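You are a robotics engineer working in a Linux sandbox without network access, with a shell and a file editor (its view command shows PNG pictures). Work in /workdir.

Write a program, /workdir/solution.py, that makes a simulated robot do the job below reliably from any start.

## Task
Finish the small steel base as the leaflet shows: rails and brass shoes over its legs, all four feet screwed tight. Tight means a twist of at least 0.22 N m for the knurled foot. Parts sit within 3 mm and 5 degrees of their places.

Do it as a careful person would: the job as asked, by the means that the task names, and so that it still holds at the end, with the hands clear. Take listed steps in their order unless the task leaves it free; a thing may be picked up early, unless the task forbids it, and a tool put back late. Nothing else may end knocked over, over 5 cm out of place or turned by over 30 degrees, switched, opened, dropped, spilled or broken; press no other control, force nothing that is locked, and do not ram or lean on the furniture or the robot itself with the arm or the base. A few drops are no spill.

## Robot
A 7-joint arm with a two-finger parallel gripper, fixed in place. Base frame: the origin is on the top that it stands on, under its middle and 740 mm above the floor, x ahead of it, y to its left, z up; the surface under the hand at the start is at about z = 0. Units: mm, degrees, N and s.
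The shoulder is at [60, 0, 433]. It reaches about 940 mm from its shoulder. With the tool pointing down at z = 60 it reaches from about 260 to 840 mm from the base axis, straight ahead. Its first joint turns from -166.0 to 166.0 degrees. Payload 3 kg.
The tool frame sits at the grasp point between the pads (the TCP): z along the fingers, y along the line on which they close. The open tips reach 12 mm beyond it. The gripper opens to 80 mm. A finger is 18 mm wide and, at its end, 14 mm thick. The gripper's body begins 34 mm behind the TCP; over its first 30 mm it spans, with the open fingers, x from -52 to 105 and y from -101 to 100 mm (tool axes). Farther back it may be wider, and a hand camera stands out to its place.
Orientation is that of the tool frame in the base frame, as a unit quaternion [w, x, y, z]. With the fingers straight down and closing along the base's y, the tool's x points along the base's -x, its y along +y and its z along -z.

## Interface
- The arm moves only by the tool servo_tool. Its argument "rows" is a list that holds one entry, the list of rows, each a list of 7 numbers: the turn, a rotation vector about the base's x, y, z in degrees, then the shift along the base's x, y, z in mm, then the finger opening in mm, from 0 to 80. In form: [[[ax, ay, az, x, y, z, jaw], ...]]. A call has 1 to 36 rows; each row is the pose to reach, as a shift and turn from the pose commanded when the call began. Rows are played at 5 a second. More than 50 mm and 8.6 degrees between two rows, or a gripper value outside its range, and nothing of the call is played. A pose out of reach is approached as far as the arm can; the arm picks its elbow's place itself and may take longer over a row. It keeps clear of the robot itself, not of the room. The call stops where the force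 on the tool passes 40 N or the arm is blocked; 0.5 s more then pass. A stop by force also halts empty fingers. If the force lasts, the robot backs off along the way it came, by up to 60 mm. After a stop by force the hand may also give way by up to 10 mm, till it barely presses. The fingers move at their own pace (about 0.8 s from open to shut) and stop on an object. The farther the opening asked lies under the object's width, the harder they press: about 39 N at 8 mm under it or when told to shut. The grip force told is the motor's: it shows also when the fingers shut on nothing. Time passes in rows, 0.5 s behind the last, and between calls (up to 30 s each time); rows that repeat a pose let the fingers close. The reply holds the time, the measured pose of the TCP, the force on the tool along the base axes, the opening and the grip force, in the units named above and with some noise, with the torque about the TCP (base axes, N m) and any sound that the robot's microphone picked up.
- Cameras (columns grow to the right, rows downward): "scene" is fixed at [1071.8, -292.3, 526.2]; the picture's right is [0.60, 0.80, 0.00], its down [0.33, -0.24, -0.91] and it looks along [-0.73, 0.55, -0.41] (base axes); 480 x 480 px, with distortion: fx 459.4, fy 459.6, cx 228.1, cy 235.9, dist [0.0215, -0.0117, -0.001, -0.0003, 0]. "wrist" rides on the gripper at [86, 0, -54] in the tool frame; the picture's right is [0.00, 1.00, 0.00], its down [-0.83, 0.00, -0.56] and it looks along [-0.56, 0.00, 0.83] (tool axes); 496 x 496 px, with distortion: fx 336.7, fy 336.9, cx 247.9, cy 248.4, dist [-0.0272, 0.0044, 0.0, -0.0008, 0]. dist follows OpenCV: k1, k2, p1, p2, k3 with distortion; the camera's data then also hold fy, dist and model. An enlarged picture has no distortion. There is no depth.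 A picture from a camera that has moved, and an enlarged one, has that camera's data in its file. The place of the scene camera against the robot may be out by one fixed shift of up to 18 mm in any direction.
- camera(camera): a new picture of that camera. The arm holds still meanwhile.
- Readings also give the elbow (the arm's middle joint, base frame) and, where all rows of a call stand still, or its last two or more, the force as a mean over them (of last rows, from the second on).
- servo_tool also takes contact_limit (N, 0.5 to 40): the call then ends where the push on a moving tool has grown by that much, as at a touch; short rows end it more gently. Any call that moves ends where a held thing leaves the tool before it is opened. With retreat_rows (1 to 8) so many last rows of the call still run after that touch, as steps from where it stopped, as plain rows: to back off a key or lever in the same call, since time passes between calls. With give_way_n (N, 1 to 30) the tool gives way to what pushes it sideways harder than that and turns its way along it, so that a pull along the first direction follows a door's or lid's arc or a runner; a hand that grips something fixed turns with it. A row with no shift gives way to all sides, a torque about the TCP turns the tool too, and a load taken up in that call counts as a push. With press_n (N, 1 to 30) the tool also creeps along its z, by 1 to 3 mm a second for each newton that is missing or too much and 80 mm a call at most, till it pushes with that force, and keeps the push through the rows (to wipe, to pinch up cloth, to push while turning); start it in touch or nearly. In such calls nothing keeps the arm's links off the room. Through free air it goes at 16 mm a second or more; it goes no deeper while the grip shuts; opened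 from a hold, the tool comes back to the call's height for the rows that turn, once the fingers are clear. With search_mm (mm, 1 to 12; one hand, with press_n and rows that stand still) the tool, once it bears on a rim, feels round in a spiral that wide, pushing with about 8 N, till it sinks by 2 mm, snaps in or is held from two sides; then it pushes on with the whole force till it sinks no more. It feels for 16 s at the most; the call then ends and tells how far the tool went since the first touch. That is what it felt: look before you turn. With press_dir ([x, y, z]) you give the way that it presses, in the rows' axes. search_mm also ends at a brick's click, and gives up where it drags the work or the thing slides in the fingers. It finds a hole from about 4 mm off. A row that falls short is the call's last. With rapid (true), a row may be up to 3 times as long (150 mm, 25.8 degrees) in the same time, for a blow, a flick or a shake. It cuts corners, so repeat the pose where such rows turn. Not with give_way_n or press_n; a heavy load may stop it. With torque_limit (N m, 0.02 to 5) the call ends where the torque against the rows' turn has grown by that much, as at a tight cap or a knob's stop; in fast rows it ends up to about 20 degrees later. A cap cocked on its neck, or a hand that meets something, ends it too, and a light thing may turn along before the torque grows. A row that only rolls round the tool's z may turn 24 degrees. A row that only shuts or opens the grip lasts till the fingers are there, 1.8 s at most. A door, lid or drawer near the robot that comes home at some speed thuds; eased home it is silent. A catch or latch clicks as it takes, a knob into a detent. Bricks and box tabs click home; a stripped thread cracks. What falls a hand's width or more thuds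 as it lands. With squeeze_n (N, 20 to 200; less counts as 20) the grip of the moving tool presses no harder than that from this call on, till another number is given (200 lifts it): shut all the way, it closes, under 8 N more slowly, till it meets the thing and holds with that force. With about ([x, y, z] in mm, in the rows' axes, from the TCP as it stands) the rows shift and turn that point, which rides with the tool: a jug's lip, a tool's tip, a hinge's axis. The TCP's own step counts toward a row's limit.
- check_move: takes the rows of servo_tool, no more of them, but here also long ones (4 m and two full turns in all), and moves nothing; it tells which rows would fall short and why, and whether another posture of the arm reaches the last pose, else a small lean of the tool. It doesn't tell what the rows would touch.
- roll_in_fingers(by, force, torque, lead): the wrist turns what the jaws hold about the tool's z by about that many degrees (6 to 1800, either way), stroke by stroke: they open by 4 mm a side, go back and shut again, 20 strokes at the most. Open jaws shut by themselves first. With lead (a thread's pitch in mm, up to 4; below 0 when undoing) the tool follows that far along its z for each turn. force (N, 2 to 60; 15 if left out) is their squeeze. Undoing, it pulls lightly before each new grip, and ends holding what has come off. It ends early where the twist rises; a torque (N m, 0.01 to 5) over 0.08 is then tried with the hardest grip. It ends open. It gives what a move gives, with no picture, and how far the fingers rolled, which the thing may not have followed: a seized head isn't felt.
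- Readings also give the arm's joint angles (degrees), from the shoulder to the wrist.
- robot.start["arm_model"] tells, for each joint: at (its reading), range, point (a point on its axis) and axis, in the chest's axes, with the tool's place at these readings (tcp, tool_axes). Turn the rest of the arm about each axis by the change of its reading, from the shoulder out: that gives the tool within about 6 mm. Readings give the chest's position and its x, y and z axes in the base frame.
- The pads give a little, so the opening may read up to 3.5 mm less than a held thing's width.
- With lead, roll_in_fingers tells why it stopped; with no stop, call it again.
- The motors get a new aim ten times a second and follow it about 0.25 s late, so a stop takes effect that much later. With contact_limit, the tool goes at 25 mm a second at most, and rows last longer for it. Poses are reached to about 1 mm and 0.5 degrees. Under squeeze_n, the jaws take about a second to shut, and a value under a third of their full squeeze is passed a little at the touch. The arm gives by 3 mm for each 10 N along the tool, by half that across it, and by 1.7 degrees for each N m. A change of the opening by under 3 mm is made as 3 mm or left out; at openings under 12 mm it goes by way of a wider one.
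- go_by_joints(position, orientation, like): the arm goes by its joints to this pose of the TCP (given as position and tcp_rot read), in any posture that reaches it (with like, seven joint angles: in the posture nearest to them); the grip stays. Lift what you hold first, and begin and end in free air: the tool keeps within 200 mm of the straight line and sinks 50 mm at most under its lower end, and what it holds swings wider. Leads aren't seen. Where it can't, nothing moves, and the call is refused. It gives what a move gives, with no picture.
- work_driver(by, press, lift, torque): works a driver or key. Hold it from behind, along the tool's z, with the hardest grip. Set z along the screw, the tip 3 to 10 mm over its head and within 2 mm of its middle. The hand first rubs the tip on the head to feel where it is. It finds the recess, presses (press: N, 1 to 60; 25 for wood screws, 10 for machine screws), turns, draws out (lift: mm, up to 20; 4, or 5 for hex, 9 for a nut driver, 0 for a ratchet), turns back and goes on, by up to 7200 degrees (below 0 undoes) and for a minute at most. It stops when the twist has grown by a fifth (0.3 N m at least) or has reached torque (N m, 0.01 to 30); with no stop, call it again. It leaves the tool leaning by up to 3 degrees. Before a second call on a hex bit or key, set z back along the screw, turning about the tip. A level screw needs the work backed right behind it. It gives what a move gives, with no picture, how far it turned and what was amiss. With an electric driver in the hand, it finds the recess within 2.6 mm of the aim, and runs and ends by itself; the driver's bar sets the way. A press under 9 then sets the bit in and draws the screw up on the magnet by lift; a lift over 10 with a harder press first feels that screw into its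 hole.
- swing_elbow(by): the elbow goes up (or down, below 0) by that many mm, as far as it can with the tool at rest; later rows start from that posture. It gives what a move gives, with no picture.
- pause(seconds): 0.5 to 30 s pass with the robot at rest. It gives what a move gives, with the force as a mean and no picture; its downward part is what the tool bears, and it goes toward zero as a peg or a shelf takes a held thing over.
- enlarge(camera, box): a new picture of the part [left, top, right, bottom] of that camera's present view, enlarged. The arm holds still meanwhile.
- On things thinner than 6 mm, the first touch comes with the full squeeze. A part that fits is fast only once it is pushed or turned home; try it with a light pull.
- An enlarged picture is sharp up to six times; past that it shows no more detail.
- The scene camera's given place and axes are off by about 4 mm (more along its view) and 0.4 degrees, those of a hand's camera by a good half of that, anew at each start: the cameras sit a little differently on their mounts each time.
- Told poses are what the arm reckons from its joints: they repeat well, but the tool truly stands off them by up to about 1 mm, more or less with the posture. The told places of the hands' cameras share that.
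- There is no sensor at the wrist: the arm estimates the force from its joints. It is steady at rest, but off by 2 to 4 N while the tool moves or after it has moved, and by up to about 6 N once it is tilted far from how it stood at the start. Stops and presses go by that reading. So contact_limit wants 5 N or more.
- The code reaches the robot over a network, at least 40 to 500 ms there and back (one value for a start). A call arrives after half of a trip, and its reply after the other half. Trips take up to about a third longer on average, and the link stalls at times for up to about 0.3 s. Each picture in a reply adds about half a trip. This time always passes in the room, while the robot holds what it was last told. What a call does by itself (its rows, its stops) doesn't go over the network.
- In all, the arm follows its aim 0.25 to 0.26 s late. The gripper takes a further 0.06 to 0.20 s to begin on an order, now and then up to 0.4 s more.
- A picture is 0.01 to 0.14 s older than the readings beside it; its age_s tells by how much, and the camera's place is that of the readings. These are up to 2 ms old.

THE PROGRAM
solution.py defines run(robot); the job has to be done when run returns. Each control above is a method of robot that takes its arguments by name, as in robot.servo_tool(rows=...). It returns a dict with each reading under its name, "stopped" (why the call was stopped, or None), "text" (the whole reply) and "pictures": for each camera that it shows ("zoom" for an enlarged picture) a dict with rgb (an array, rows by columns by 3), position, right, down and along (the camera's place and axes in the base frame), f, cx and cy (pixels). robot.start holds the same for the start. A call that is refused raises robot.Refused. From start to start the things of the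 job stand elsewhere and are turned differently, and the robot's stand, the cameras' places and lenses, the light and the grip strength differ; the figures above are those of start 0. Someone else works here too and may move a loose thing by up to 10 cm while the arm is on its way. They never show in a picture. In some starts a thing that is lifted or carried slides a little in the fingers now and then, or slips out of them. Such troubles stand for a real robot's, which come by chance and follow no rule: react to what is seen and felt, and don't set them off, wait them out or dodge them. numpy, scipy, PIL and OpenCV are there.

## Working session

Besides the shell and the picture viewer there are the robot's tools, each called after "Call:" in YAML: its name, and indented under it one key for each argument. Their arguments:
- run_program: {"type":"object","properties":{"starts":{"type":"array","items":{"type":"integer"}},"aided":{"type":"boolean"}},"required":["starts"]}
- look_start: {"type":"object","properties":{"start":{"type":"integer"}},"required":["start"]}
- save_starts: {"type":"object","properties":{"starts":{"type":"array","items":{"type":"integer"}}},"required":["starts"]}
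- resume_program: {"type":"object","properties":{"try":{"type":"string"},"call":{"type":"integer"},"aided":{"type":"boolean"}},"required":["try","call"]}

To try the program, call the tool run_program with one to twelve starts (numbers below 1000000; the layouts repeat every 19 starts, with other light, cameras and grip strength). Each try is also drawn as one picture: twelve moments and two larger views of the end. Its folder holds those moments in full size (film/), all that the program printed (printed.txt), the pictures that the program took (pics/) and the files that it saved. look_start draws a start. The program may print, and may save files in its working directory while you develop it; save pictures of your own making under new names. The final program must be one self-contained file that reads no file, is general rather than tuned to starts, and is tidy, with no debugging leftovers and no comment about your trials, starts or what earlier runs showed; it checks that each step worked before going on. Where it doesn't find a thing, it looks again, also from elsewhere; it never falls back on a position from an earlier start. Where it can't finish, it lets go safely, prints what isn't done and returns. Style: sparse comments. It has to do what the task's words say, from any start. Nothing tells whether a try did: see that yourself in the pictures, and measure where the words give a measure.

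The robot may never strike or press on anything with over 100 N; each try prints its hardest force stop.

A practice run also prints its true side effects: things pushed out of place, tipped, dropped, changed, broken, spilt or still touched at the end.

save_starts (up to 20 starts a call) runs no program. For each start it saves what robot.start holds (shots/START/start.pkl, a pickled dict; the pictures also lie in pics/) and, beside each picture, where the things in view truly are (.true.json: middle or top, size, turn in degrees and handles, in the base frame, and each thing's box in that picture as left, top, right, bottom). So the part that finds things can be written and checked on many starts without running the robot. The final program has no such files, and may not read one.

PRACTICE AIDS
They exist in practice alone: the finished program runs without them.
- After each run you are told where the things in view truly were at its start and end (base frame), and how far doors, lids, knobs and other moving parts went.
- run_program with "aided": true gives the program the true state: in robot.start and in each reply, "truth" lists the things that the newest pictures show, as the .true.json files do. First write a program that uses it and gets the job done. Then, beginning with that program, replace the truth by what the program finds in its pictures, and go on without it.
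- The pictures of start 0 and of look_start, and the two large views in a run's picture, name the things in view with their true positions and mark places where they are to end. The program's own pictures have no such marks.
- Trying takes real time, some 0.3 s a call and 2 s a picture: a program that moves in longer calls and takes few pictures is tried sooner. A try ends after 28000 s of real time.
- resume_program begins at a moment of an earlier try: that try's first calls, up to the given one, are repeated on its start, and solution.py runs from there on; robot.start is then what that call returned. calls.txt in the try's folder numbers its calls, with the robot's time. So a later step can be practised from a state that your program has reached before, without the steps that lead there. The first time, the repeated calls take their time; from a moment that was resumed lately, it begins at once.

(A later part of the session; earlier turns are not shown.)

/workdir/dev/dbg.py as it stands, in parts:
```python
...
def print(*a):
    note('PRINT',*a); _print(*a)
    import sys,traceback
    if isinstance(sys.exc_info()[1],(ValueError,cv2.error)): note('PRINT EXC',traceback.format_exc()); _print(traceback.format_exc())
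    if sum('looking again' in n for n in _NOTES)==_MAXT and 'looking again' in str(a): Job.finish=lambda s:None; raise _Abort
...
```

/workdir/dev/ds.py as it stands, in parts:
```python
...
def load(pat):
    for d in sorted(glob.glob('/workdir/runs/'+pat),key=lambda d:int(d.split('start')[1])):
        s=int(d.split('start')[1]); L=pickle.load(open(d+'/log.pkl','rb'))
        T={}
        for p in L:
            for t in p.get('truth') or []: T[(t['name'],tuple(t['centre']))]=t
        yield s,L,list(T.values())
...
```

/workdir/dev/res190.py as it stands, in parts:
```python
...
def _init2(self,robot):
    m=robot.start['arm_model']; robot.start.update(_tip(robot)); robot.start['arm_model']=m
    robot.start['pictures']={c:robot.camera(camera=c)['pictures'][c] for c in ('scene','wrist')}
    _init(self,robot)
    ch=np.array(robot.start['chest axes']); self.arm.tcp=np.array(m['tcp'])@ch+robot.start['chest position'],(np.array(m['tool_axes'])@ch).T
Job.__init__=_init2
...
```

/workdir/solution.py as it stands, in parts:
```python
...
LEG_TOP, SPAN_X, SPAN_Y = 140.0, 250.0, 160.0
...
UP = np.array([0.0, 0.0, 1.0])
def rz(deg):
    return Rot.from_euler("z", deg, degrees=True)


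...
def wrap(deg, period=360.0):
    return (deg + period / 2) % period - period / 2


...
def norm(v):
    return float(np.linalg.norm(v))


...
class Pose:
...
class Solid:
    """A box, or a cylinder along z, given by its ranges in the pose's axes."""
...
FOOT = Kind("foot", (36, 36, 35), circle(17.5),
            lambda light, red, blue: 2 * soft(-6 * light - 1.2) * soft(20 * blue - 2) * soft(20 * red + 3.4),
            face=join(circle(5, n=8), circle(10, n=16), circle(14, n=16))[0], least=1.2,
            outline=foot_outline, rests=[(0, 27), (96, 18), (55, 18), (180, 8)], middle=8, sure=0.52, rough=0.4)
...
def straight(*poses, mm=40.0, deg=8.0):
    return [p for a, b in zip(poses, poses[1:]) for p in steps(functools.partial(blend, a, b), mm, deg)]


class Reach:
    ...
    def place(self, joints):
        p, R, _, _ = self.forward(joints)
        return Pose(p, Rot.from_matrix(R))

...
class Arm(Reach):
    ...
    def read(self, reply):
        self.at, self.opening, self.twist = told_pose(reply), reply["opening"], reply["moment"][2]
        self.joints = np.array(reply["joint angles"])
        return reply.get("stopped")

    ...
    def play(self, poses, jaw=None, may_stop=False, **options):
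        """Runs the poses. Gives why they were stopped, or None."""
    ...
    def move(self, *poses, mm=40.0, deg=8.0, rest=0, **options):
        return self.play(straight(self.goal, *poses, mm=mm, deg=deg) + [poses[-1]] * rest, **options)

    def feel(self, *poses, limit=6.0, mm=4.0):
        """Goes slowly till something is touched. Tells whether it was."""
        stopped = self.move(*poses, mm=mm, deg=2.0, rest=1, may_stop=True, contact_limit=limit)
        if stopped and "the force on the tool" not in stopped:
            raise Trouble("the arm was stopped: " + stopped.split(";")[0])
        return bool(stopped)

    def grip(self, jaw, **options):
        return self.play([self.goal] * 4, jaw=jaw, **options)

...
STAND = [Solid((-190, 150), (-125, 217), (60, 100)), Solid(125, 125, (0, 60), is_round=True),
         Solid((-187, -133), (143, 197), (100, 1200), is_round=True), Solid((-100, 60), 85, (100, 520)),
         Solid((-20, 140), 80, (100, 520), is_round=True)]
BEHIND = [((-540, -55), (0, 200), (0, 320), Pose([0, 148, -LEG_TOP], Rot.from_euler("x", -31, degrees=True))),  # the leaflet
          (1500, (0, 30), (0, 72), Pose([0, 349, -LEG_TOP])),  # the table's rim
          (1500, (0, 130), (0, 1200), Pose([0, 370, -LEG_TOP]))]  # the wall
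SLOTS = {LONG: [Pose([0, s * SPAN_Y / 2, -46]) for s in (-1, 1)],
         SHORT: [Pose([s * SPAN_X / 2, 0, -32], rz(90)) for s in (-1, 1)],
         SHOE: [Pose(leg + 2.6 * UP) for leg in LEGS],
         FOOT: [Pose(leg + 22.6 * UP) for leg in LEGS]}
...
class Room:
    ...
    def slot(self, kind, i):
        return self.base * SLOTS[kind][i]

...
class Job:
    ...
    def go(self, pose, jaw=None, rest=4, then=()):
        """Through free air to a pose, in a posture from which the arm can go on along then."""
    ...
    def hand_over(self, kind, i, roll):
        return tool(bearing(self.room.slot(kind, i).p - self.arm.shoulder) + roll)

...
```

```bash
cd /workdir; cat > dev/meas.py <<'EOF'


# practice only: measures the twist of the four feet at the end of an earlier try
def run(robot):
    seen = []
    def look():
        seen.clear()
        pics = {}
        for c in ("scene", "wrist"):
            r = robot.camera(camera=c)
            pics[c] = r["pictures"][c]
            seen.extend(r.get("truth") or [])
        return pics
    robot.start["pictures"] = look()
    job = Job(robot)
    arm, room = job.arm, job.room
    b = next(t for t in seen if t["name"] == "small steel base")
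    room.base = Pose([*b["centre"][:2], LEG_TOP], rz(b["yaw"]))
    room.fixed = STAND + [Solid(*r, room.base * p) for *r, p in BEHIND]
    room.filled = {(k, i) for k in SLOTS for i in range(len(SLOTS[k]))}
    def foot(i):
        look()
        return min((t for t in seen if t["name"] == "knurled foot"), key=lambda t: norm((room.slot(FOOT, i).p - t["centre"])[:2]))
    for i in range(4):
        g = Pose(room.slot(FOOT, i).p - 3.5 * UP, job.hand_over(FOOT, i, 45))
        job.go(g + UP * 35, jaw=50, then=straight(g + UP * 35, g, Pose(g.p, rz(75) * g.R), Pose(g.p, rz(-75) * g.R)))
        before = foot(i)
        g.p[:2] = before["centre"][:2]
        arm.feel(g, limit=7)
        free, twists = [], []
        for a in np.arange(48, -0.1, -1.5):
            arm.move(Pose(g.p, rz(a) * g.R))
            free.append(arm.twist)
        arm.grip(0, squeeze_n=200)
        for a in np.arange(1.5, 42.1, 1.5):
            arm.play([Pose(g.p, rz(-a) * g.R)])
            twists.append(arm.twist)
        arm.grip(50)
        arm.move(arm.goal + UP * 45, mm=15)
        turned = -wrap(foot(i)["yaw"] - before["yaw"])
        t = np.array(twists[3:]) - np.mean(free[1:])
        err = np.hypot(t.std() / len(t) ** .5, np.std(free[1:]) / (len(free) - 1) ** .5)
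        print(f"foot {before['centre']} yaw {before['yaw']}: went on {turned:.0f} deg under {t.mean():.2f} +- {err:.2f} N m (first half {t[:12].mean():.2f}, second {t[12:].mean():.2f})")
    arm.move(arm.goal + UP * 60, mm=15)
EOF
cat dev/bak50/solution.py dev/meas.py > solution.py; python -m py_compile solution.py && echo ok
```

```text
ok
```

Call:
resume_program:
  try: "050_start229"
  call: 776
  aided: true

```text
start 229: the program crashed; ended at 1305 s after 2 calls; force stops 0; side effects: none; picture: runs/051_start229/film.png
truly, at the start (base frame, mm): long walnut rail middle [685.0, 186.0, 7.0], turned -42.0 degrees; long walnut rail middle [747.0, 327.0, 7.0], turned -43.0 degrees; short maple rail middle [442.0, -171.0, 7.0], turned -40.0 degrees; short maple rail middle [381.0, -271.0, 7.0], turned -44.0 degrees; brass leg shoe middle [489.0, 181.0, 17.0], turned 47.0 degrees; brass leg shoe middle [424.0, 263.0, 17.0], turned -4.0 degrees; brass leg shoe middle [531.0, 248.0, 17.0], turned 142.0 degrees; brass leg shoe middle [397.0, 186.0, 17.0], turned 99.0 degrees; knurled foot middle [333.0, 87.0, 18.0], turned -21.0 degrees; knurled foot middle [415.0, 121.0, 18.0], turned -37.0 degrees; knurled foot middle [255.0, -42.0, 22.0], turned -135.0 degrees; knurled foot middle [222.0, 122.0, 18.0], turned -96.0 degrees; small steel base middle [548.0, 18.0, 70.0], turned -135.0 degrees
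truly, at the end (base frame, mm): long walnut rail middle [487.0, 75.0, 87.0], turned -135.0 degrees; long walnut rail middle [599.0, -39.0, 87.0], turned 45.0 degrees; short maple rail middle [632.0, 106.0, 101.0], turned 134.0 degrees; short maple rail middle [455.0, -70.0, 101.0], turned -46.0 degrees; brass leg shoe middle [510.0, -126.0, 125.0], turned 134.0 degrees; brass leg shoe middle [576.0, 163.0, 125.0], turned -46.0 degrees; brass leg shoe middle [398.0, -13.0, 125.0], turned -136.0 degrees; brass leg shoe middle [688.0, 49.0, 125.0], turned 133.0 degrees; knurled foot middle [576.0, 163.0, 146.0], turned -41.0 degrees; knurled foot middle [688.0, 49.0, 146.0], turned -94.0 degrees; knurled foot middle [510.0, -127.0, 146.0], turned 134.0 degrees; knurled foot middle [398.0, -13.0, 146.0], turned 145.0 degrees; small steel base middle [543.0, 18.0, 70.0], turned -135.0 degrees
Traceback (most recent call last):
  File "solution.py", line 2032, in run
    job.go(g + UP * 35, jaw=50, then=straight(g + UP * 35, g, Pose(g.p, rz(75) * g.R), Pose(g.p, rz(-75) * g.R)))
    ~~~~~~^^^^^^^^^^^^^^^^^^^^^^^^^^^^^^^^^^^^^^^^^^^^^^^^^^^^^^^^^^^^^^^^^^^^^^^^^^^^^^^^^^^^^^^^^^^^^^^^^^^^^^^
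  File "solution.py", line 1498, in go
    raise Blocked("no free way for the hand was found")
<run_path>.Blocked: no free way for the hand was found
```

```bash
cd /workdir; sed -n '/^class Reach/,/^class Arm/p' solution.py | head -120; sed -n '/    def route/,/    def [a-z_]*(self/p' solution.py; sed -n '/    def solids(self, \*/,/^$/p' solution.py; grep -n "SLOTS = " -A5 solution.py
```

```text
class Reach:
    """The arm's geometry."""

    def __init__(self, start):
        model, chest = start["arm_model"], np.array(start["chest axes"])
        self.pivots, self.hinges = model["point"] @ chest + start["chest position"], model["axis"] @ chest
        self.hinges /= np.linalg.norm(self.hinges, axis=1, keepdims=True)
        self.home, self.limits, self.shoulder = np.array(model["at"]), np.array(model["range"]).T, self.pivots[1]
        self.tcp = told_pose(start).p, told_pose(start).R.as_matrix()

    def forward(self, joints):
        """The tool's place and axes, then a point on each joint's axis, and that axis."""
        R, p, pivots, hinges = np.eye(3), np.zeros(3), [], []
        for pivot, hinge, turn in zip(self.pivots, self.hinges, np.radians(joints - self.home)):
            pivots.append(R @ pivot + p)
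            hinges.append(R @ hinge)
            R = R @ cv2.Rodrigues(hinge * turn)[0]
            p = pivots[-1] - R @ pivot
        return R @ self.tcp[0] + p, R @ self.tcp[1], np.array(pivots), np.array(hinges)

    def place(self, joints):
        p, R, _, _ = self.forward(joints)
        return Pose(p, Rot.from_matrix(R))

    def links(self, joints):
        """Points all over the wrist, the forearm and the elbow."""
        _, _, pivots, hinges = self.forward(joints)
        return np.vstack([pivots[i] + points @ [hinges[i - 1], np.cross(hinges[i], hinges[i - 1]), hinges[i]]
                          for i, points in ((5, WRIST), (3, ELBOW))])

    def trace(self, joints, poses):
        """The joint angles with which the servo follows the poses. None where it can't."""
        low, high, found = np.minimum(self.limits[0] + 1, joints - 0.5), np.maximum(self.limits[1] - 1, joints + 0.5), []
        for pose in poses:
            axes = pose.R.as_matrix()
            for _ in range(30):
                p, R, pivots, hinges = self.forward(joints)
                error = np.r_[(pose.p - p) / 1000, cv2.Rodrigues(axes @ R.T)[0].ravel()]
                if norm(error[:3]) < 0.001 and norm(error[3:]) < 0.01:
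                    break
                jac = np.vstack([np.cross(hinges, p - pivots).T / 1000, hinges.T])
                step = np.degrees(jac.T @ np.linalg.solve(jac @ jac.T + 1e-5 * np.eye(6), error))
                joints = joints + step / max(np.abs(step).max() / 6, 1)
            else:
                return None
            if (joints < low).any() or (joints > high).any():
                return None
            found.append(joints)
        return found

    def posture(self, pose):
        """The joint angles for a pose high up, with the elbow up. None where there are none."""
        w, a, b = self.wrist(pose) - self.shoulder, UPPER_ARM, FOREARM
        d, z = norm(w), rz(-bearing(w)).apply(pose.axis(2))
        lift, fold = np.degrees(np.arccos(np.clip([(a * a + d * d - b * b) / (2 * a * d),
                                                   (a * a + b * b - d * d) / (2 * a * b)], -1, 1)))
        shoulder, elbow = slant(w) - lift - 14.6, 206.7 - fold
        wrist = 180 - shoulder - elbow - np.degrees(np.arctan2(z[0], -z[2]))
        joints = np.clip([bearing(w), shoulder, 0, elbow, 0, wrist, -self.polar(pose)[3]], *self.limits)
        found = self.trace(joints, [pose])
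        return None if found is None else found[0]

    def polar(self, pose):
        """Radius, bearing and height about the shoulder, then the hand's roll and lean against that bearing."""
        d = pose.p - self.shoulder
        local = rz(-bearing(d)) * pose.R * ry(180)
        q = local.as_quat()
        roll = wrap(np.degrees(2 * np.arctan2(q[2], q[3])) - 45) + 45
        return np.r_[norm(d[:2]), bearing(d), pose.p[2], roll, (local * rz(-roll)).as_rotvec()]

    def unpolar(self, v):
        return Pose(self.shoulder * [1, 1, 0] + rz(v[1]).apply([v[0], 0, v[2]]),
                    rz(v[1]) * Rot.from_rotvec(v[4:]) * rz(v[3]) * ry(180))

    def arc(self, *poses, mm=45.0):
        """Round the robot rather than through it, and the way round that the wrist can roll."""
        marks = [self.polar(p) for p in poses]
        return [self.unfold(p, FOLDED) for a, b in zip(marks, marks[1:])
                for p in steps(lambda t: self.unpolar(a + t * (b - a)), mm, 8.0)]

    def unfold(self, pose, distance=FOLDED + 12):
        """The pose, moved outward where the arm can't fold that far."""
        while norm(self.wrist(pose) - self.shoulder) < distance:
            pose = pose + rz(bearing(pose.p - self.shoulder)).apply([3.0, 0, 0])
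        return pose

    def above(self, pose, radius=330.0, height=CRUISE):
        """The place at cruising height from which the hand comes down to this pose."""
        v = self.polar(pose)
        v[0], v[2], v[3] = np.clip(v[0], radius, 750), max(v[2], height), np.clip(v[3], -103, 193)
        return self.unfold(self.unpolar(v))

    def wrist(self, pose):
        back = pose.p - 207 * pose.axis(2)
        inward = np.cross(pose.axis(2), np.cross(back - self.shoulder, UP))
        return back + 88 * inward / norm(inward)

    def spare(self, pose):
        """About how many mm the pose lies inside the arm's reach."""
        distance = norm(self.wrist(pose) - self.shoulder)
        return min(1.5 * (distance - FOLDED), UPPER_ARM + FOREARM - 2 - distance, 3 * (158 - abs(self.polar(pose)[3] - 45)))


class Arm(Reach):
    def route(self, pose, then, jaw, solids, held):
        """A free way to the pose, from which the arm can go on along then.

        Gives the poses to play first, the pose and posture to swing to (or None), and the poses to play last.
        """
        arm, pace = self.arm, 45.0 if held is None else 35.0
        need = min(self.clearance([arm.goal, pose], jaw, solids, held) - 1.5, 14)

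        def room(joints, path, then=()):
            links, joints = self.rehearse(joints, path, solids)
            if links > -99 and then and arm.trace(joints, then) is None:
                return -99, None
            return min(links, self.clearance(path, jaw, solids, held)), joints

        def options():
            tidy = arm.posture(arm.above(arm.goal))
            if tidy is not None and abs(wrap(arm.joints[0] - tidy[0])) < 50:
                near = norm((pose.p - arm.goal.p)[:2]) < 280 and angle(pose.R, arm.goal.R) < (60 if held is None else 15)
                direct = [arm.arc(arm.goal, pose, mm=pace)] * near
                for path in direct if held is None else self.carries(pose, near, bool(np.abs(held).max() < 70)):
                    free, joints = room(arm.joints, path, then)
                    if free > -99 and abs(joints[2]) < 60 and abs(joints[4]) < 100:
                        yield free, (path, None, [])
            for z, (first, last) in itertools.product((CRUISE, CRUISE + 70), ((330, 330), (430, 330), (430, 430), (520, 520))):
                start, end = arm.above(arm.goal, first, z), arm.above(pose, last, z)
                up, down, there = arm.arc(arm.goal, start, mm=pace), arm.arc(end, pose, mm=pace), arm.posture(end)
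                if there is None or any(np.abs(there - barred).max() < 4 for barred in arm.barred):
                    continue
                for path in [up + arm.arc(start, end, mm=pace)] * (held is not None) + [up]:
                    free, joints = room(arm.joints, path)
                    if joints is not None:
                        swing = np.linspace(joints, there, 3 + int(np.abs(there - joints).max() / 9))
                        free = min(free, self.arm_room(swing, solids), room(there, down, then)[0],
                                   self.clearance(list(map(arm.place, swing)), jaw, solids, held))
                        yield free, (path, (end, there), down)

        best = -99, None
        for option in options():
            best = max(best, option, key=lambda o: o[0])
            if best[0] >= need:
                break
        return best[1] if best[0] >= min(need, 3) else None

    def holds(self, part):
    def solids(self, *without):
        parts = [Part(kind, pose) for kind, pose in ((BASE, self.base), (RACK, self.rack)) if pose]
        parts += [Part(kind, self.slot(kind, i)) for kind, i in self.filled]
        return self.fixed + [s for p in parts + self.loose if p not in without for s in p.solids()]

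856:SLOTS = {LONG: [Pose([0, s * SPAN_Y / 2, -46]) for s in (-1, 1)],
857-         SHORT: [Pose([s * SPAN_X / 2, 0, -32], rz(90)) for s in (-1, 1)],
858-         SHOE: [Pose(leg + 2.6 * UP) for leg in LEGS],
859-         FOOT: [Pose(leg + 22.6 * UP) for leg in LEGS]}
860-LEDGES = (25.0, 94.0, LEG_TOP)  # where a rail may come to lie on the base: its frame, the long rails, the legs
861-
```

```bash
cd /workdir; python - <<'EOF'
import pickle,numpy as np,runpy
s=pickle.load(open('shots/1000/start.pkl','rb'));m=s['arm_model'];c=np.array(s['chest axes'])
g=runpy.run_path('dev/bak50/solution.py');P=g['told_pose'](s)
print(np.array(m['tcp'])@c+s['chest position'],P.p);print((np.array(m['tool_axes'])@c).T.round(3));print(P.R.as_matrix().round(3))
t=open('dev/meas.py').read()
t=t.replace('''    b = next(''','''    m, c = robot.start["arm_model"], np.array(robot.start["chest axes"])
    arm.tcp = np.array(m["tcp"]) @ c + robot.start["chest position"], (np.array(m["tool_axes"]) @ c).T
    assert norm(arm.place(arm.joints).p - arm.at.p) < 10
    b = next(''')
open('dev/meas.py','w').write(t)
EOF
cat dev/bak50/solution.py dev/meas.py > solution.py; python -m py_compile solution.py && echo ok
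```

```text
[391.76314 315.62164 289.2    ] [392.1 315.7 289.1]
[[-1.     0.     0.001]
 [ 0.     1.     0.   ]
 [-0.001  0.    -1.   ]]
[[-1.  0.  0.]
 [ 0.  1.  0.]
 [ 0.  0. -1.]]
ok
```

Call:
resume_program:
  try: "050_start229"
  call: 776
  aided: true

```text
start 229: the program ran to its end; ended at 1555 s after 285 calls; force stops 0; side effects: none; picture: runs/052_start229/film.png
truly, at the start (base frame, mm): long walnut rail middle [685.0, 186.0, 7.0], turned -42.0 degrees; long walnut rail middle [747.0, 327.0, 7.0], turned -43.0 degrees; short maple rail middle [442.0, -171.0, 7.0], turned -40.0 degrees; short maple rail middle [381.0, -271.0, 7.0], turned -44.0 degrees; brass leg shoe middle [489.0, 181.0, 17.0], turned 47.0 degrees; brass leg shoe middle [424.0, 263.0, 17.0], turned -4.0 degrees; brass leg shoe middle [531.0, 248.0, 17.0], turned 142.0 degrees; brass leg shoe middle [397.0, 186.0, 17.0], turned 99.0 degrees; knurled foot middle [333.0, 87.0, 18.0], turned -21.0 degrees; knurled foot middle [415.0, 121.0, 18.0], turned -37.0 degrees; knurled foot middle [255.0, -42.0, 22.0], turned -135.0 degrees; knurled foot middle [222.0, 122.0, 18.0], turned -96.0 degrees; small steel base middle [548.0, 18.0, 70.0], turned -135.0 degrees
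truly, at the end (base frame, mm): long walnut rail middle [487.0, 75.0, 87.0], turned -135.0 degrees; long walnut rail middle [599.0, -39.0, 87.0], turned 45.0 degrees; short maple rail middle [632.0, 106.0, 101.0], turned 134.0 degrees; short maple rail middle [455.0, -70.0, 101.0], turned -46.0 degrees; brass leg shoe middle [510.0, -126.0, 125.0], turned 132.0 degrees; brass leg shoe middle [576.0, 163.0, 125.0], turned -48.0 degrees; brass leg shoe middle [398.0, -13.0, 125.0], turned -137.0 degrees; brass leg shoe middle [688.0, 49.0, 125.0], turned 132.0 degrees; knurled foot middle [576.0, 163.0, 146.0], turned -69.0 degrees; knurled foot middle [688.0, 49.0, 146.0], turned -120.0 degrees; knurled foot middle [510.0, -126.0, 145.0], turned 109.0 degrees; knurled foot middle [398.0, -13.0, 146.0], turned 121.0 degrees; small steel base middle [543.0, 18.0, 70.0], turned -135.0 degrees
foot [510.0, -127.0, 146.0] yaw 134.0: went on 25 deg under 0.52 +- 0.02 N m (first half 0.53, second 0.51)
foot [688.0, 49.0, 146.0] yaw -94.0: went on 26 deg under 0.51 +- 0.03 N m (first half 0.40, second 0.62)
foot [576.0, 163.0, 146.0] yaw -41.0: went on 28 deg under 0.57 +- 0.03 N m (first half 0.53, second 0.61)
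foot [398.0, -13.0, 146.0] yaw 145.0: went on 24 deg under 0.49 +- 0.03 N m (first half 0.47, second 0.50)
```

Call:
resume_program:
  try: "050_start230"
  call: 858
  aided: true

```text
start 230: the program ran to its end; ended at 2158 s after 285 calls; force stops 0; side effects: none; picture: runs/053_start230/film.png
truly, at the start (base frame, mm): long walnut rail middle [84.0, 333.0, 7.0], turned 94.0 degrees; long walnut rail middle [-30.0, 320.0, 7.0], turned -104.0 degrees; short maple rail middle [502.0, 473.0, 7.0], turned 101.0 degrees; short maple rail middle [608.0, 429.0, 7.0], turned 92.0 degrees; brass leg shoe middle [259.0, 42.0, 17.0], turned -12.0 degrees; brass leg shoe middle [287.0, 150.0, 17.0], turned 100.0 degrees; brass leg shoe middle [308.0, 220.0, 17.0], turned 90.0 degrees; brass leg shoe middle [547.0, 270.0, 17.0], turned 100.0 degrees; knurled foot middle [212.0, 159.0, 18.0], turned 92.0 degrees; knurled foot middle [587.0, 127.0, 18.0], turned 37.0 degrees; knurled foot middle [549.0, 210.0, 22.0], turned 0.0 degrees; knurled foot middle [617.0, 210.0, 22.0], turned 0.0 degrees
truly, at the end (base frame, mm): long walnut rail middle [302.0, 457.0, 87.0], turned 180.0 degrees; long walnut rail middle [301.0, 298.0, 87.0], turned 0.0 degrees; short maple rail middle [426.0, 377.0, 101.0], turned 90.0 degrees; short maple rail middle [176.0, 377.0, 101.0], turned 90.0 degrees; brass leg shoe middle [426.0, 456.0, 125.0], turned 87.0 degrees; brass leg shoe middle [176.0, 298.0, 125.0], turned 177.0 degrees; brass leg shoe middle [176.0, 458.0, 125.0], turned 177.0 degrees; brass leg shoe middle [426.0, 296.0, 125.0], turned -3.0 degrees; knurled foot middle [426.0, 296.0, 146.0], turned 179.0 degrees; knurled foot middle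 [176.0, 458.0, 146.0], turned -52.0 degrees; knurled foot middle [426.0, 456.0, 146.0], turned -60.0 degrees; knurled foot middle [176.0, 298.0, 146.0], turned -93.0 degrees; small steel base middle [301.0, 377.0, 70.0], turned 0.0 degrees
foot [428.0, 458.0, 146.0] yaw -32.0: went on 29 deg under 0.50 +- 0.02 N m (first half 0.49, second 0.51)
foot [178.0, 460.0, 146.0] yaw -22.0: went on 30 deg under 0.55 +- 0.02 N m (first half 0.55, second 0.56)
foot [176.0, 300.0, 146.0] yaw -67.0: went on 26 deg under 0.51 +- 0.03 N m (first half 0.47, second 0.55)
foot [426.0, 296.0, 146.0] yaw -153.0: went on 28 deg under 0.50 +- 0.03 N m (first half 0.48, second 0.52)
```

Call:
resume_program:
  try: "050_start231"
  call: 783
  aided: true

```text
start 231: the program ran to its end; ended at 1647 s after 285 calls; force stops 0; side effects: none; picture: runs/054_start231/film.png
truly, at the start (base frame, mm): long walnut rail middle [101.0, 327.0, 7.0], turned 87.0 degrees; long walnut rail middle [-2.0, 328.0, 7.0], turned 84.0 degrees; short maple rail middle [501.0, 393.0, 7.0], turned 89.0 degrees; short maple rail middle [617.0, 365.0, 7.0], turned 77.0 degrees; brass leg shoe middle [459.0, 106.0, 17.0], turned 179.0 degrees; brass leg shoe middle [249.0, 158.0, 17.0], turned 41.0 degrees; brass leg shoe middle [397.0, 124.0, 17.0], turned 122.0 degrees; brass leg shoe middle [336.0, 178.0, 17.0], turned 89.0 degrees; knurled foot middle [179.0, 225.0, 18.0], turned 43.0 degrees; knurled foot middle [717.0, 205.0, 18.0], turned 51.0 degrees; knurled foot middle [603.0, 183.0, 21.0], turned 177.0 degrees; knurled foot middle [547.0, 109.0, 18.0], turned -65.0 degrees
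truly, at the end (base frame, mm): long walnut rail middle [301.0, 452.0, 87.0], turned -180.0 degrees; long walnut rail middle [302.0, 292.0, 87.0], turned -180.0 degrees; short maple rail middle [426.0, 371.0, 101.0], turned 90.0 degrees; short maple rail middle [176.0, 371.0, 101.0], turned 90.0 degrees; brass leg shoe middle [426.0, 452.0, 125.0], turned -92.0 degrees; brass leg shoe middle [176.0, 291.0, 125.0], turned -2.0 degrees; brass leg shoe middle [176.0, 451.0, 125.0], turned 178.0 degrees; brass leg shoe middle [426.0, 292.0, 125.0], turned 88.0 degrees; knurled foot middle [426.0, 452.0, 146.0], turned -23.0 degrees; knurled foot middle [176.0, 451.0, 146.0], turned -42.0 degrees; knurled foot middle [426.0, 292.0, 145.0], turned 75.0 degrees; knurled foot middle [176.0, 291.0, 146.0], turned -156.0 degrees; small steel base middle [301.0, 372.0, 70.0], turned 0.0 degrees
foot [426.0, 453.0, 146.0] yaw 6.0: went on 28 deg under 0.48 +- 0.02 N m (first half 0.49, second 0.47)
foot [176.0, 451.0, 146.0] yaw -12.0: went on 30 deg under 0.56 +- 0.03 N m (first half 0.64, second 0.49)
foot [176.0, 292.0, 146.0] yaw -125.0: went on 30 deg under 0.54 +- 0.02 N m (first half 0.57, second 0.52)
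foot [426.0, 292.0, 146.0] yaw 103.0: went on 28 deg under 0.65 +- 0.03 N m (first half 0.58, second 0.71)
```

Call:
resume_program:
  try: "050_start232"
  call: 893
  aided: true

```text
start 232: the program ran to its end; ended at 2163 s after 283 calls; force stops 0; side effects: none; picture: runs/055_start232/film.png
truly, at the start (base frame, mm): long walnut rail middle [694.0, 106.0, 7.0], turned -92.0 degrees; long walnut rail middle [763.0, 105.0, 7.0], turned -90.0 degrees; short maple rail middle [312.0, -43.0, 7.0], turned -90.0 degrees; short maple rail middle [242.0, -107.0, 7.0], turned -93.0 degrees; brass leg shoe middle [567.0, 165.0, 17.0], turned -125.0 degrees; brass leg shoe middle [450.0, 289.0, 17.0], turned -65.0 degrees; brass leg shoe middle [576.0, 300.0, 17.0], turned 107.0 degrees; brass leg shoe middle [508.0, 173.0, 17.0], turned -153.0 degrees; knurled foot middle [299.0, 295.0, 18.0], turned 95.0 degrees; knurled foot middle [573.0, 244.0, 18.0], turned -83.0 degrees; knurled foot middle [391.0, 312.0, 18.0], turned 7.0 degrees; knurled foot middle [231.0, 264.0, 18.0], turned -137.0 degrees; small steel base middle [500.0, 25.0, 70.0], turned 180.0 degrees
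truly, at the end (base frame, mm): long walnut rail middle [502.0, 107.0, 87.0], turned 179.0 degrees; long walnut rail middle [499.0, -52.0, 87.0], turned 179.0 degrees; short maple rail middle [626.0, 26.0, 101.0], turned -91.0 degrees; short maple rail middle [376.0, 29.0, 101.0], turned 89.0 degrees; brass leg shoe middle [375.0, -51.0, 125.0], turned 177.0 degrees; brass leg shoe middle [627.0, 105.0, 125.0], turned -93.0 degrees; brass leg shoe middle [377.0, 109.0, 125.0], turned -3.0 degrees; brass leg shoe middle [625.0, -55.0, 125.0], turned 177.0 degrees; knurled foot middle [625.0, -55.0, 145.0], turned -139.0 degrees; knurled foot middle [377.0, 109.0, 146.0], turned 54.0 degrees; knurled foot middle [627.0, 105.0, 145.0], turned 150.0 degrees; knurled foot middle [375.0, -51.0, 146.0], turned -34.0 degrees; small steel base middle [501.0, 27.0, 70.0], turned 179.0 degrees
foot [375.0, -52.0, 146.0] yaw -10.0: went on 24 deg under 0.47 +- 0.02 N m (first half 0.47, second 0.46)
foot [625.0, -55.0, 146.0] yaw -116.0: went on 23 deg under 0.48 +- 0.02 N m (first half 0.51, second 0.45)
foot [627.0, 105.0, 146.0] yaw 173.0: went on 23 deg under 0.48 +- 0.02 N m (first half 0.48, second 0.47)
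foot [377.0, 109.0, 146.0] yaw 75.0: went on 21 deg under 0.47 +- 0.02 N m (first half 0.50, second 0.45)
```

Call:
resume_program:
  try: "050_start233"
  call: 823
  aided: true

```text
start 233: the program ran to its end; ended at 2035 s after 283 calls; force stops 0; side effects: none; picture: runs/056_start233/film.png
truly, at the start (base frame, mm): long walnut rail middle [712.0, -109.0, 7.0], turned -85.0 degrees; long walnut rail middle [833.0, 17.0, 7.0], turned 94.0 degrees; short maple rail middle [289.0, -285.0, 7.0], turned 84.0 degrees; brass leg shoe middle [516.0, 56.0, 17.0], turned 116.0 degrees; brass leg shoe middle [583.0, 25.0, 17.0], turned -96.0 degrees; brass leg shoe middle [635.0, 27.0, 17.0], turned 65.0 degrees; brass leg shoe middle [507.0, -32.0, 17.0], turned -33.0 degrees; knurled foot middle [612.0, -38.0, 18.0], turned -85.0 degrees; knurled foot middle [427.0, 119.0, 18.0], turned -69.0 degrees; knurled foot middle [342.0, 121.0, 18.0], turned 122.0 degrees; knurled foot middle [215.0, 41.0, 18.0], turned -43.0 degrees; small steel base middle [500.0, -175.0, 70.0], turned 180.0 degrees
truly, at the end (base frame, mm): long walnut rail middle [498.0, -94.0, 87.0], turned 180.0 degrees; long walnut rail middle [497.0, -254.0, 87.0], turned 180.0 degrees; short maple rail middle [623.0, -176.0, 101.0], turned 89.0 degrees; short maple rail middle [374.0, -174.0, 101.0], turned -91.0 degrees; brass leg shoe middle [374.0, -93.0, 125.0], turned 87.0 degrees; brass leg shoe middle [372.0, -253.0, 125.0], turned -3.0 degrees; brass leg shoe middle [624.0, -95.0, 125.0], turned -93.0 degrees; brass leg shoe middle [622.0, -255.0, 125.0], turned -93.0 degrees; knurled foot middle [374.0, -93.0, 146.0], turned 102.0 degrees; knurled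 foot middle [622.0, -255.0, 146.0], turned 116.0 degrees; knurled foot middle [624.0, -95.0, 146.0], turned -57.0 degrees; knurled foot middle [372.0, -253.0, 146.0], turned 87.0 degrees; small steel base middle [498.0, -174.0, 70.0], turned 179.0 degrees
foot [374.0, -254.0, 146.0] yaw 109.0: went on 22 deg under 0.44 +- 0.02 N m (first half 0.45, second 0.43)
foot [623.0, -255.0, 146.0] yaw 137.0: went on 21 deg under 0.43 +- 0.02 N m (first half 0.43, second 0.42)
foot [624.0, -95.0, 146.0] yaw -37.0: went on 20 deg under 0.42 +- 0.02 N m (first half 0.36, second 0.47)
foot [374.0, -93.0, 146.0] yaw 120.0: went on 18 deg under 0.36 +- 0.03 N m (first half 0.33, second 0.38)
```

Call:
resume_program:
  try: "050_start234"
  call: 792
  aided: true

```text
start 234: the program ran to its end; ended at 1722 s after 283 calls; force stops 0; side effects: none; picture: runs/057_start234/film.png
truly, at the start (base frame, mm): long walnut rail middle [721.0, 275.0, 7.0], turned -45.0 degrees; long walnut rail middle [800.0, 362.0, 7.0], turned 135.0 degrees; short maple rail middle [487.0, -80.0, 7.0], turned -45.0 degrees; short maple rail middle [389.0, -139.0, 7.0], turned -42.0 degrees; brass leg shoe middle [465.0, 362.0, 17.0], turned 33.0 degrees; brass leg shoe middle [592.0, 317.0, 17.0], turned -73.0 degrees; brass leg shoe middle [448.0, 259.0, 17.0], turned 146.0 degrees; brass leg shoe middle [241.0, 171.0, 17.0], turned -71.0 degrees; knurled foot middle [557.0, 221.0, 18.0], turned 152.0 degrees; knurled foot middle [464.0, 183.0, 18.0], turned -8.0 degrees; knurled foot middle [221.0, 2.0, 18.0], turned 155.0 degrees; knurled foot middle [303.0, 96.0, 18.0], turned -52.0 degrees
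truly, at the end (base frame, mm): long walnut rail middle [561.0, 146.0, 87.0], turned -135.0 degrees; long walnut rail middle [674.0, 32.0, 87.0], turned 45.0 degrees; short maple rail middle [705.0, 177.0, 101.0], turned -45.0 degrees; short maple rail middle [528.0, 1.0, 101.0], turned -46.0 degrees; brass leg shoe middle [762.0, 120.0, 125.0], turned 42.0 degrees; brass leg shoe middle [472.0, 58.0, 125.0], turned 42.0 degrees; brass leg shoe middle [650.0, 234.0, 125.0], turned 132.0 degrees; brass leg shoe middle [584.0, -56.0, 125.0], turned 132.0 degrees; knurled foot middle [650.0, 234.0, 145.0], turned -20.0 degrees; knurled foot middle [762.0, 120.0, 146.0], turned -89.0 degrees; knurled foot middle [584.0, -56.0, 145.0], turned -2.0 degrees; knurled foot middle [472.0, 58.0, 146.0], turned -142.0 degrees; small steel base middle [617.0, 89.0, 70.0], turned -135.0 degrees
foot [585.0, -56.0, 146.0] yaw 23.0: went on 25 deg under 0.53 +- 0.02 N m (first half 0.47, second 0.59)
foot [762.0, 121.0, 146.0] yaw -61.0: went on 28 deg under 0.49 +- 0.02 N m (first half 0.55, second 0.43)
foot [649.0, 234.0, 146.0] yaw 7.0: went on 27 deg under 0.49 +- 0.02 N m (first half 0.52, second 0.45)
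foot [472.0, 58.0, 146.0] yaw -116.0: went on 26 deg under 0.59 +- 0.02 N m (first half 0.66, second 0.53)
```

```bash
cd /workdir; tail -2 solution.py | cut -c1-80
```

```text
        print(f"foot {before['centre']} yaw {before['yaw']}: went on {turned:.0f
    arm.move(arm.goal + UP * 60, mm=15)
```

Call:
resume_program:
  try: "050_start235"
  call: 834
  aided: true

```text
start 235: the program ran to its end; ended at 1788 s after 283 calls; force stops 0; side effects: none; picture: runs/058_start235/film.png
truly, at the start (base frame, mm): long walnut rail middle [676.0, 324.0, 7.0], turned -51.0 degrees; long walnut rail middle [722.0, 499.0, 7.0], turned 133.0 degrees; short maple rail middle [468.0, -58.0, 7.0], turned -41.0 degrees; short maple rail middle [319.0, -65.0, 7.0], turned -57.0 degrees; brass leg shoe middle [490.0, 298.0, 17.0], turned 124.0 degrees; brass leg shoe middle [443.0, 250.0, 17.0], turned 155.0 degrees; brass leg shoe middle [407.0, 296.0, 17.0], turned -86.0 degrees; brass leg shoe middle [277.0, 212.0, 17.0], turned -136.0 degrees; knurled foot middle [439.0, 369.0, 18.0], turned 30.0 degrees; knurled foot middle [231.0, 119.0, 18.0], turned 110.0 degrees; knurled foot middle [334.0, 370.0, 18.0], turned -18.0 degrees; knurled foot middle [351.0, 76.0, 18.0], turned -132.0 degrees; small steel base middle [548.0, 159.0, 70.0], turned -135.0 degrees
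truly, at the end (base frame, mm): long walnut rail middle [490.0, 216.0, 87.0], turned -136.0 degrees; long walnut rail middle [601.0, 101.0, 87.0], turned 44.0 degrees; short maple rail middle [636.0, 245.0, 101.0], turned -46.0 degrees; short maple rail middle [456.0, 72.0, 101.0], turned -46.0 degrees; brass leg shoe middle [400.0, 130.0, 125.0], turned 132.0 degrees; brass leg shoe middle [580.0, 303.0, 125.0], turned 132.0 degrees; brass leg shoe middle [511.0, 14.0, 125.0], turned -138.0 degrees; brass leg shoe middle [691.0, 187.0, 125.0], turned 132.0 degrees; knurled foot middle [400.0, 130.0, 146.0], turned -147.0 degrees; knurled foot middle [691.0, 187.0, 145.0], turned -55.0 degrees; knurled foot middle [580.0, 303.0, 145.0], turned 166.0 degrees; knurled foot middle [511.0, 14.0, 145.0], turned 98.0 degrees; small steel base middle [546.0, 159.0, 70.0], turned -136.0 degrees
foot [512.0, 14.0, 146.0] yaw 122.0: went on 23 deg under 0.54 +- 0.02 N m (first half 0.51, second 0.58)
foot [691.0, 188.0, 146.0] yaw -31.0: went on 24 deg under 0.53 +- 0.03 N m (first half 0.46, second 0.59)
foot [580.0, 303.0, 146.0] yaw -168.0: went on 26 deg under 0.53 +- 0.02 N m (first half 0.58, second 0.48)
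foot [400.0, 130.0, 146.0] yaw -126.0: went on 21 deg under 0.56 +- 0.02 N m (first half 0.51, second 0.61)
```

Call:
resume_program:
  try: "050_start236"
  call: 852
  aided: true

```text
start 236: the program ran to its end; ended at 1698 s after 283 calls; force stops 0; side effects: none; picture: runs/059_start236/film.png
truly, at the start (base frame, mm): long walnut rail middle [619.0, 317.0, 7.0], turned -45.0 degrees; long walnut rail middle [741.0, 341.0, 7.0], turned -50.0 degrees; short maple rail middle [407.0, -63.0, 7.0], turned -40.0 degrees; short maple rail middle [342.0, -149.0, 7.0], turned -30.0 degrees; brass leg shoe middle [492.0, 330.0, 17.0], turned -74.0 degrees; brass leg shoe middle [500.0, 249.0, 17.0], turned -161.0 degrees; brass leg shoe middle [459.0, 212.0, 17.0], turned -128.0 degrees; brass leg shoe middle [553.0, 286.0, 17.0], turned -12.0 degrees; knurled foot middle [414.0, 168.0, 18.0], turned -116.0 degrees; knurled foot middle [405.0, 261.0, 18.0], turned -179.0 degrees; knurled foot middle [273.0, 86.0, 21.0], turned -68.0 degrees; knurled foot middle [292.0, 197.0, 18.0], turned -59.0 degrees; small steel base middle [548.0, 88.0, 70.0], turned -135.0 degrees
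truly, at the end (base frame, mm): long walnut rail middle [491.0, 146.0, 87.0], turned 45.0 degrees; long walnut rail middle [604.0, 33.0, 87.0], turned 45.0 degrees; short maple rail middle [635.0, 178.0, 101.0], turned -45.0 degrees; short maple rail middle [459.0, 1.0, 101.0], turned -45.0 degrees; brass leg shoe middle [516.0, -56.0, 125.0], turned -137.0 degrees; brass leg shoe middle [693.0, 121.0, 125.0], turned 133.0 degrees; brass leg shoe middle [403.0, 57.0, 125.0], turned -47.0 degrees; brass leg shoe middle [579.0, 234.0, 125.0], turned -47.0 degrees; knurled foot middle [579.0, 234.0, 146.0], turned 114.0 degrees; knurled foot middle [693.0, 121.0, 146.0], turned 40.0 degrees; knurled foot middle [516.0, -56.0, 146.0], turned 172.0 degrees; knurled foot middle [403.0, 57.0, 146.0], turned 157.0 degrees; small steel base middle [548.0, 89.0, 70.0], turned -135.0 degrees
foot [516.0, -56.0, 146.0] yaw -175.0: went on 14 deg under 0.33 +- 0.01 N m (first half 0.37, second 0.30)
foot [693.0, 121.0, 146.0] yaw 54.0: went on 14 deg under 0.30 +- 0.02 N m (first half 0.33, second 0.27)
foot [579.0, 234.0, 146.0] yaw 130.0: went on 16 deg under 0.40 +- 0.01 N m (first half 0.37, second 0.42)
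foot [403.0, 57.0, 146.0] yaw 172.0: went on 15 deg under 0.26 +- 0.01 N m (first half 0.24, second 0.27)
```

Call:
resume_program:
  try: "050_start227"
  call: 926
  aided: true

```text
start 227: the program ran to its end; ended at 1936 s after 283 calls; force stops 0; side effects: none; picture: runs/060_start227/film.png
truly, at the start (base frame, mm): long walnut rail middle [692.0, 328.0, 7.0], turned -43.0 degrees; long walnut rail middle [718.0, 479.0, 7.0], turned -55.0 degrees; short maple rail middle [407.0, 21.0, 7.0], turned -37.0 degrees; short maple rail middle [391.0, -99.0, 7.0], turned -57.0 degrees; brass leg shoe middle [507.0, 333.0, 17.0], turned 172.0 degrees; brass leg shoe middle [177.0, 188.0, 17.0], turned 59.0 degrees; brass leg shoe middle [306.0, 356.0, 17.0], turned -110.0 degrees; brass leg shoe middle [421.0, 263.0, 17.0], turned 6.0 degrees; knurled foot middle [454.0, 462.0, 18.0], turned -97.0 degrees; knurled foot middle [296.0, 271.0, 18.0], turned 68.0 degrees; knurled foot middle [372.0, 327.0, 18.0], turned 154.0 degrees; knurled foot middle [175.0, 90.0, 18.0], turned -179.0 degrees; small steel base middle [548.0, 159.0, 70.0], turned -135.0 degrees
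truly, at the end (base frame, mm): long walnut rail middle [495.0, 218.0, 87.0], turned -136.0 degrees; long walnut rail middle [605.0, 102.0, 87.0], turned 44.0 degrees; short maple rail middle [640.0, 247.0, 101.0], turned 134.0 degrees; short maple rail middle [459.0, 75.0, 101.0], turned -47.0 degrees; brass leg shoe middle [586.0, 305.0, 125.0], turned 131.0 degrees; brass leg shoe middle [696.0, 189.0, 125.0], turned -49.0 degrees; brass leg shoe middle [405.0, 132.0, 125.0], turned -139.0 degrees; brass leg shoe middle [515.0, 16.0, 125.0], turned -49.0 degrees; knurled foot middle [696.0, 189.0, 146.0], turned 91.0 degrees; knurled foot middle [405.0, 132.0, 146.0], turned -107.0 degrees; knurled foot middle [586.0, 305.0, 145.0], turned -20.0 degrees; knurled foot middle [515.0, 16.0, 145.0], turned 60.0 degrees; small steel base middle [550.0, 160.0, 70.0], turned -136.0 degrees
foot [517.0, 16.0, 146.0] yaw 93.0: went on 32 deg under 0.58 +- 0.03 N m (first half 0.63, second 0.54)
foot [694.0, 191.0, 146.0] yaw 120.0: went on 29 deg under 0.55 +- 0.04 N m (first half 0.57, second 0.54)
foot [584.0, 305.0, 146.0] yaw 11.0: went on 31 deg under 0.67 +- 0.03 N m (first half 0.60, second 0.73)
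foot [405.0, 132.0, 146.0] yaw -75.0: went on 32 deg under 0.49 +- 0.03 N m (first half 0.54, second 0.45)
```

Call:
resume_program:
  try: "050_start228"
  call: 935
  aided: true

```text
start 228: the program ran to its end; ended at 1976 s after 285 calls; force stops 1, the hardest at 40 N; side effects: none; picture: runs/061_start228/film.png
truly, at the start (base frame, mm): long walnut rail middle [90.0, 334.0, 7.0], turned 93.0 degrees; long walnut rail middle [-6.0, 325.0, 7.0], turned 90.0 degrees; short maple rail middle [503.0, 382.0, 7.0], turned 89.0 degrees; short maple rail middle [612.0, 433.0, 7.0], turned 79.0 degrees; brass leg shoe middle [419.0, 87.0, 17.0], turned -156.0 degrees; brass leg shoe middle [246.0, 240.0, 17.0], turned -121.0 degrees; brass leg shoe middle [475.0, 70.0, 17.0], turned -56.0 degrees; brass leg shoe middle [239.0, 140.0, 17.0], turned -160.0 degrees; knurled foot middle [325.0, 226.0, 18.0], turned 120.0 degrees; knurled foot middle [478.0, 147.0, 18.0], turned -86.0 degrees; knurled foot middle [312.0, 100.0, 18.0], turned 7.0 degrees; knurled foot middle [617.0, 210.0, 22.0], turned 0.0 degrees; leaflet middle [8.0, 621.0, 133.0], turned 1.0 degrees; small steel base middle [300.0, 375.0, 70.0], turned 0.0 degrees
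truly, at the end (base frame, mm): long walnut rail middle [302.0, 456.0, 87.0], turned 179.0 degrees; long walnut rail middle [300.0, 296.0, 87.0], turned 179.0 degrees; short maple rail middle [426.0, 375.0, 101.0], turned 89.0 degrees; short maple rail middle [176.0, 378.0, 101.0], turned 89.0 degrees; brass leg shoe middle [427.0, 454.0, 125.0], turned -93.0 degrees; brass leg shoe middle [177.0, 457.0, 125.0], turned -93.0 degrees; brass leg shoe middle [425.0, 294.0, 125.0], turned -3.0 degrees; brass leg shoe middle [175.0, 297.0, 125.0], turned 177.0 degrees; knurled foot middle [175.0, 297.0, 146.0], turned 14.0 degrees; knurled foot middle [177.0, 457.0, 146.0], turned 147.0 degrees; knurled foot middle [427.0, 454.0, 146.0], turned -118.0 degrees; knurled foot middle [425.0, 294.0, 145.0], turned -102.0 degrees; small steel base middle [301.0, 375.0, 70.0], turned -1.0 degrees
foot [427.0, 455.0, 146.0] yaw -85.0: went on 32 deg under 0.49 +- 0.03 N m (first half 0.54, second 0.45)
foot [177.0, 457.0, 146.0] yaw 177.0: went on 30 deg under 0.64 +- 0.02 N m (first half 0.59, second 0.69)
foot [176.0, 297.0, 146.0] yaw 44.0: went on 30 deg under 0.59 +- 0.02 N m (first half 0.61, second 0.58)
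foot [426.0, 294.0, 146.0] yaw -72.0: went on 30 deg under 0.59 +- 0.03 N m (first half 0.62, second 0.57)
```

Call:
resume_program:
  try: "050_start225"
  call: 806
  aided: true

```text
start 225: the program ran to its end; ended at 1718 s after 283 calls; force stops 0; side effects: none; picture: runs/062_start225/film.png
truly, at the start (base frame, mm): long walnut rail middle [477.0, -531.0, 7.0], turned -137.0 degrees; long walnut rail middle [638.0, -582.0, 7.0], turned 11.0 degrees; short maple rail middle [75.0, -352.0, 7.0], turned -139.0 degrees; brass leg shoe middle [460.0, -343.0, 17.0], turned -92.0 degrees; brass leg shoe middle [530.0, -330.0, 17.0], turned 142.0 degrees; brass leg shoe middle [449.0, -227.0, 17.0], turned -130.0 degrees; brass leg shoe middle [411.0, -294.0, 17.0], turned -25.0 degrees; knurled foot middle [242.0, 7.0, 18.0], turned -100.0 degrees; knurled foot middle [310.0, -110.0, 18.0], turned 143.0 degrees; knurled foot middle [352.0, -95.0, 18.0], turned 133.0 degrees; knurled foot middle [330.0, -10.0, 18.0], turned -146.0 degrees; small steel base middle [301.0, -406.0, 70.0], turned 135.0 degrees
truly, at the end (base frame, mm): long walnut rail middle [246.0, -459.0, 87.0], turned 133.0 degrees; long walnut rail middle [362.0, -349.0, 87.0], turned -47.0 degrees; short maple rail middle [389.0, -495.0, 101.0], turned -137.0 degrees; short maple rail middle [218.0, -314.0, 101.0], turned -137.0 degrees; brass leg shoe middle [331.0, -550.0, 125.0], turned -139.0 degrees; brass leg shoe middle [447.0, -440.0, 125.0], turned -139.0 degrees; brass leg shoe middle [159.0, -368.0, 125.0], turned -139.0 degrees; brass leg shoe middle [276.0, -258.0, 125.0], turned -138.0 degrees; knurled foot middle [447.0, -440.0, 146.0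], turned -122.0 degrees; knurled foot middle [276.0, -258.0, 146.0], turned 0.0 degrees; knurled foot middle [331.0, -550.0, 145.0], turned -74.0 degrees; knurled foot middle [159.0, -368.0, 146.0], turned 10.0 degrees; small steel base middle [303.0, -404.0, 70.0], turned 133.0 degrees
foot [159.0, -371.0, 146.0] yaw 40.0: went on 30 deg under 0.54 +- 0.02 N m (first half 0.52, second 0.55)
foot [332.0, -550.0, 146.0] yaw -45.0: went on 29 deg under 0.56 +- 0.03 N m (first half 0.50, second 0.61)
foot [448.0, -440.0, 146.0] yaw -93.0: went on 29 deg under 0.57 +- 0.03 N m (first half 0.56, second 0.57)
foot [276.0, -259.0, 146.0] yaw 27.0: went on 27 deg under 0.51 +- 0.03 N m (first half 0.55, second 0.47)
```

Call:
resume_program:
  try: "050_start226"
  call: 812
  aided: true

```text
start 226: the program ran to its end; ended at 1614 s after 283 calls; force stops 0; side effects: none; picture: runs/063_start226/film.png
truly, at the start (base frame, mm): long walnut rail middle [746.0, 251.0, 7.0], turned -46.0 degrees; long walnut rail middle [819.0, 345.0, 7.0], turned -42.0 degrees; short maple rail middle [472.0, -55.0, 7.0], turned -48.0 degrees; short maple rail middle [344.0, -104.0, 7.0], turned -14.0 degrees; brass leg shoe middle [551.0, 277.0, 17.0], turned 28.0 degrees; brass leg shoe middle [363.0, 217.0, 17.0], turned 127.0 degrees; brass leg shoe middle [338.0, 174.0, 17.0], turned -134.0 degrees; brass leg shoe middle [512.0, 186.0, 17.0], turned -87.0 degrees; knurled foot middle [265.0, 192.0, 18.0], turned -64.0 degrees; knurled foot middle [419.0, 256.0, 18.0], turned 131.0 degrees; knurled foot middle [327.0, 103.0, 18.0], turned -129.0 degrees; knurled foot middle [220.0, 84.0, 18.0], turned -155.0 degrees; small steel base middle [619.0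, 88.0, 70.0], turned -135.0 degrees
truly, at the end (base frame, mm): long walnut rail middle [562.0, 144.0, 87.0], turned -135.0 degrees; long walnut rail middle [674.0, 30.0, 87.0], turned 45.0 degrees; short maple rail middle [707.0, 176.0, 101.0], turned -45.0 degrees; short maple rail middle [530.0, -1.0, 101.0], turned -45.0 degrees; brass leg shoe middle [586.0, -58.0, 125.0], turned 133.0 degrees; brass leg shoe middle [763.0, 119.0, 125.0], turned 133.0 degrees; brass leg shoe middle [650.0, 232.0, 125.0], turned -137.0 degrees; brass leg shoe middle [473.0, 55.0, 125.0], turned -137.0 degrees; knurled foot middle [763.0, 119.0, 146.0], turned 140.0 degrees; knurled foot middle [650.0, 232.0, 146.0], turned -26.0 degrees; knurled foot middle [586.0, -58.0, 146.0], turned 31.0 degrees; knurled foot middle [473.0, 55.0, 146.0], turned 78.0 degrees; small steel base middle [618.0, 87.0, 70.0], turned -135.0 degrees
foot [587.0, -58.0, 146.0] yaw 58.0: went on 27 deg under 0.56 +- 0.02 N m (first half 0.46, second 0.65)
foot [763.0, 119.0, 146.0] yaw 167.0: went on 27 deg under 0.55 +- 0.02 N m (first half 0.55, second 0.54)
foot [650.0, 232.0, 146.0] yaw 3.0: went on 29 deg under 0.50 +- 0.02 N m (first half 0.50, second 0.50)
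foot [473.0, 55.0, 146.0] yaw 105.0: went on 27 deg under 0.47 +- 0.02 N m (first half 0.41, second 0.51)
```

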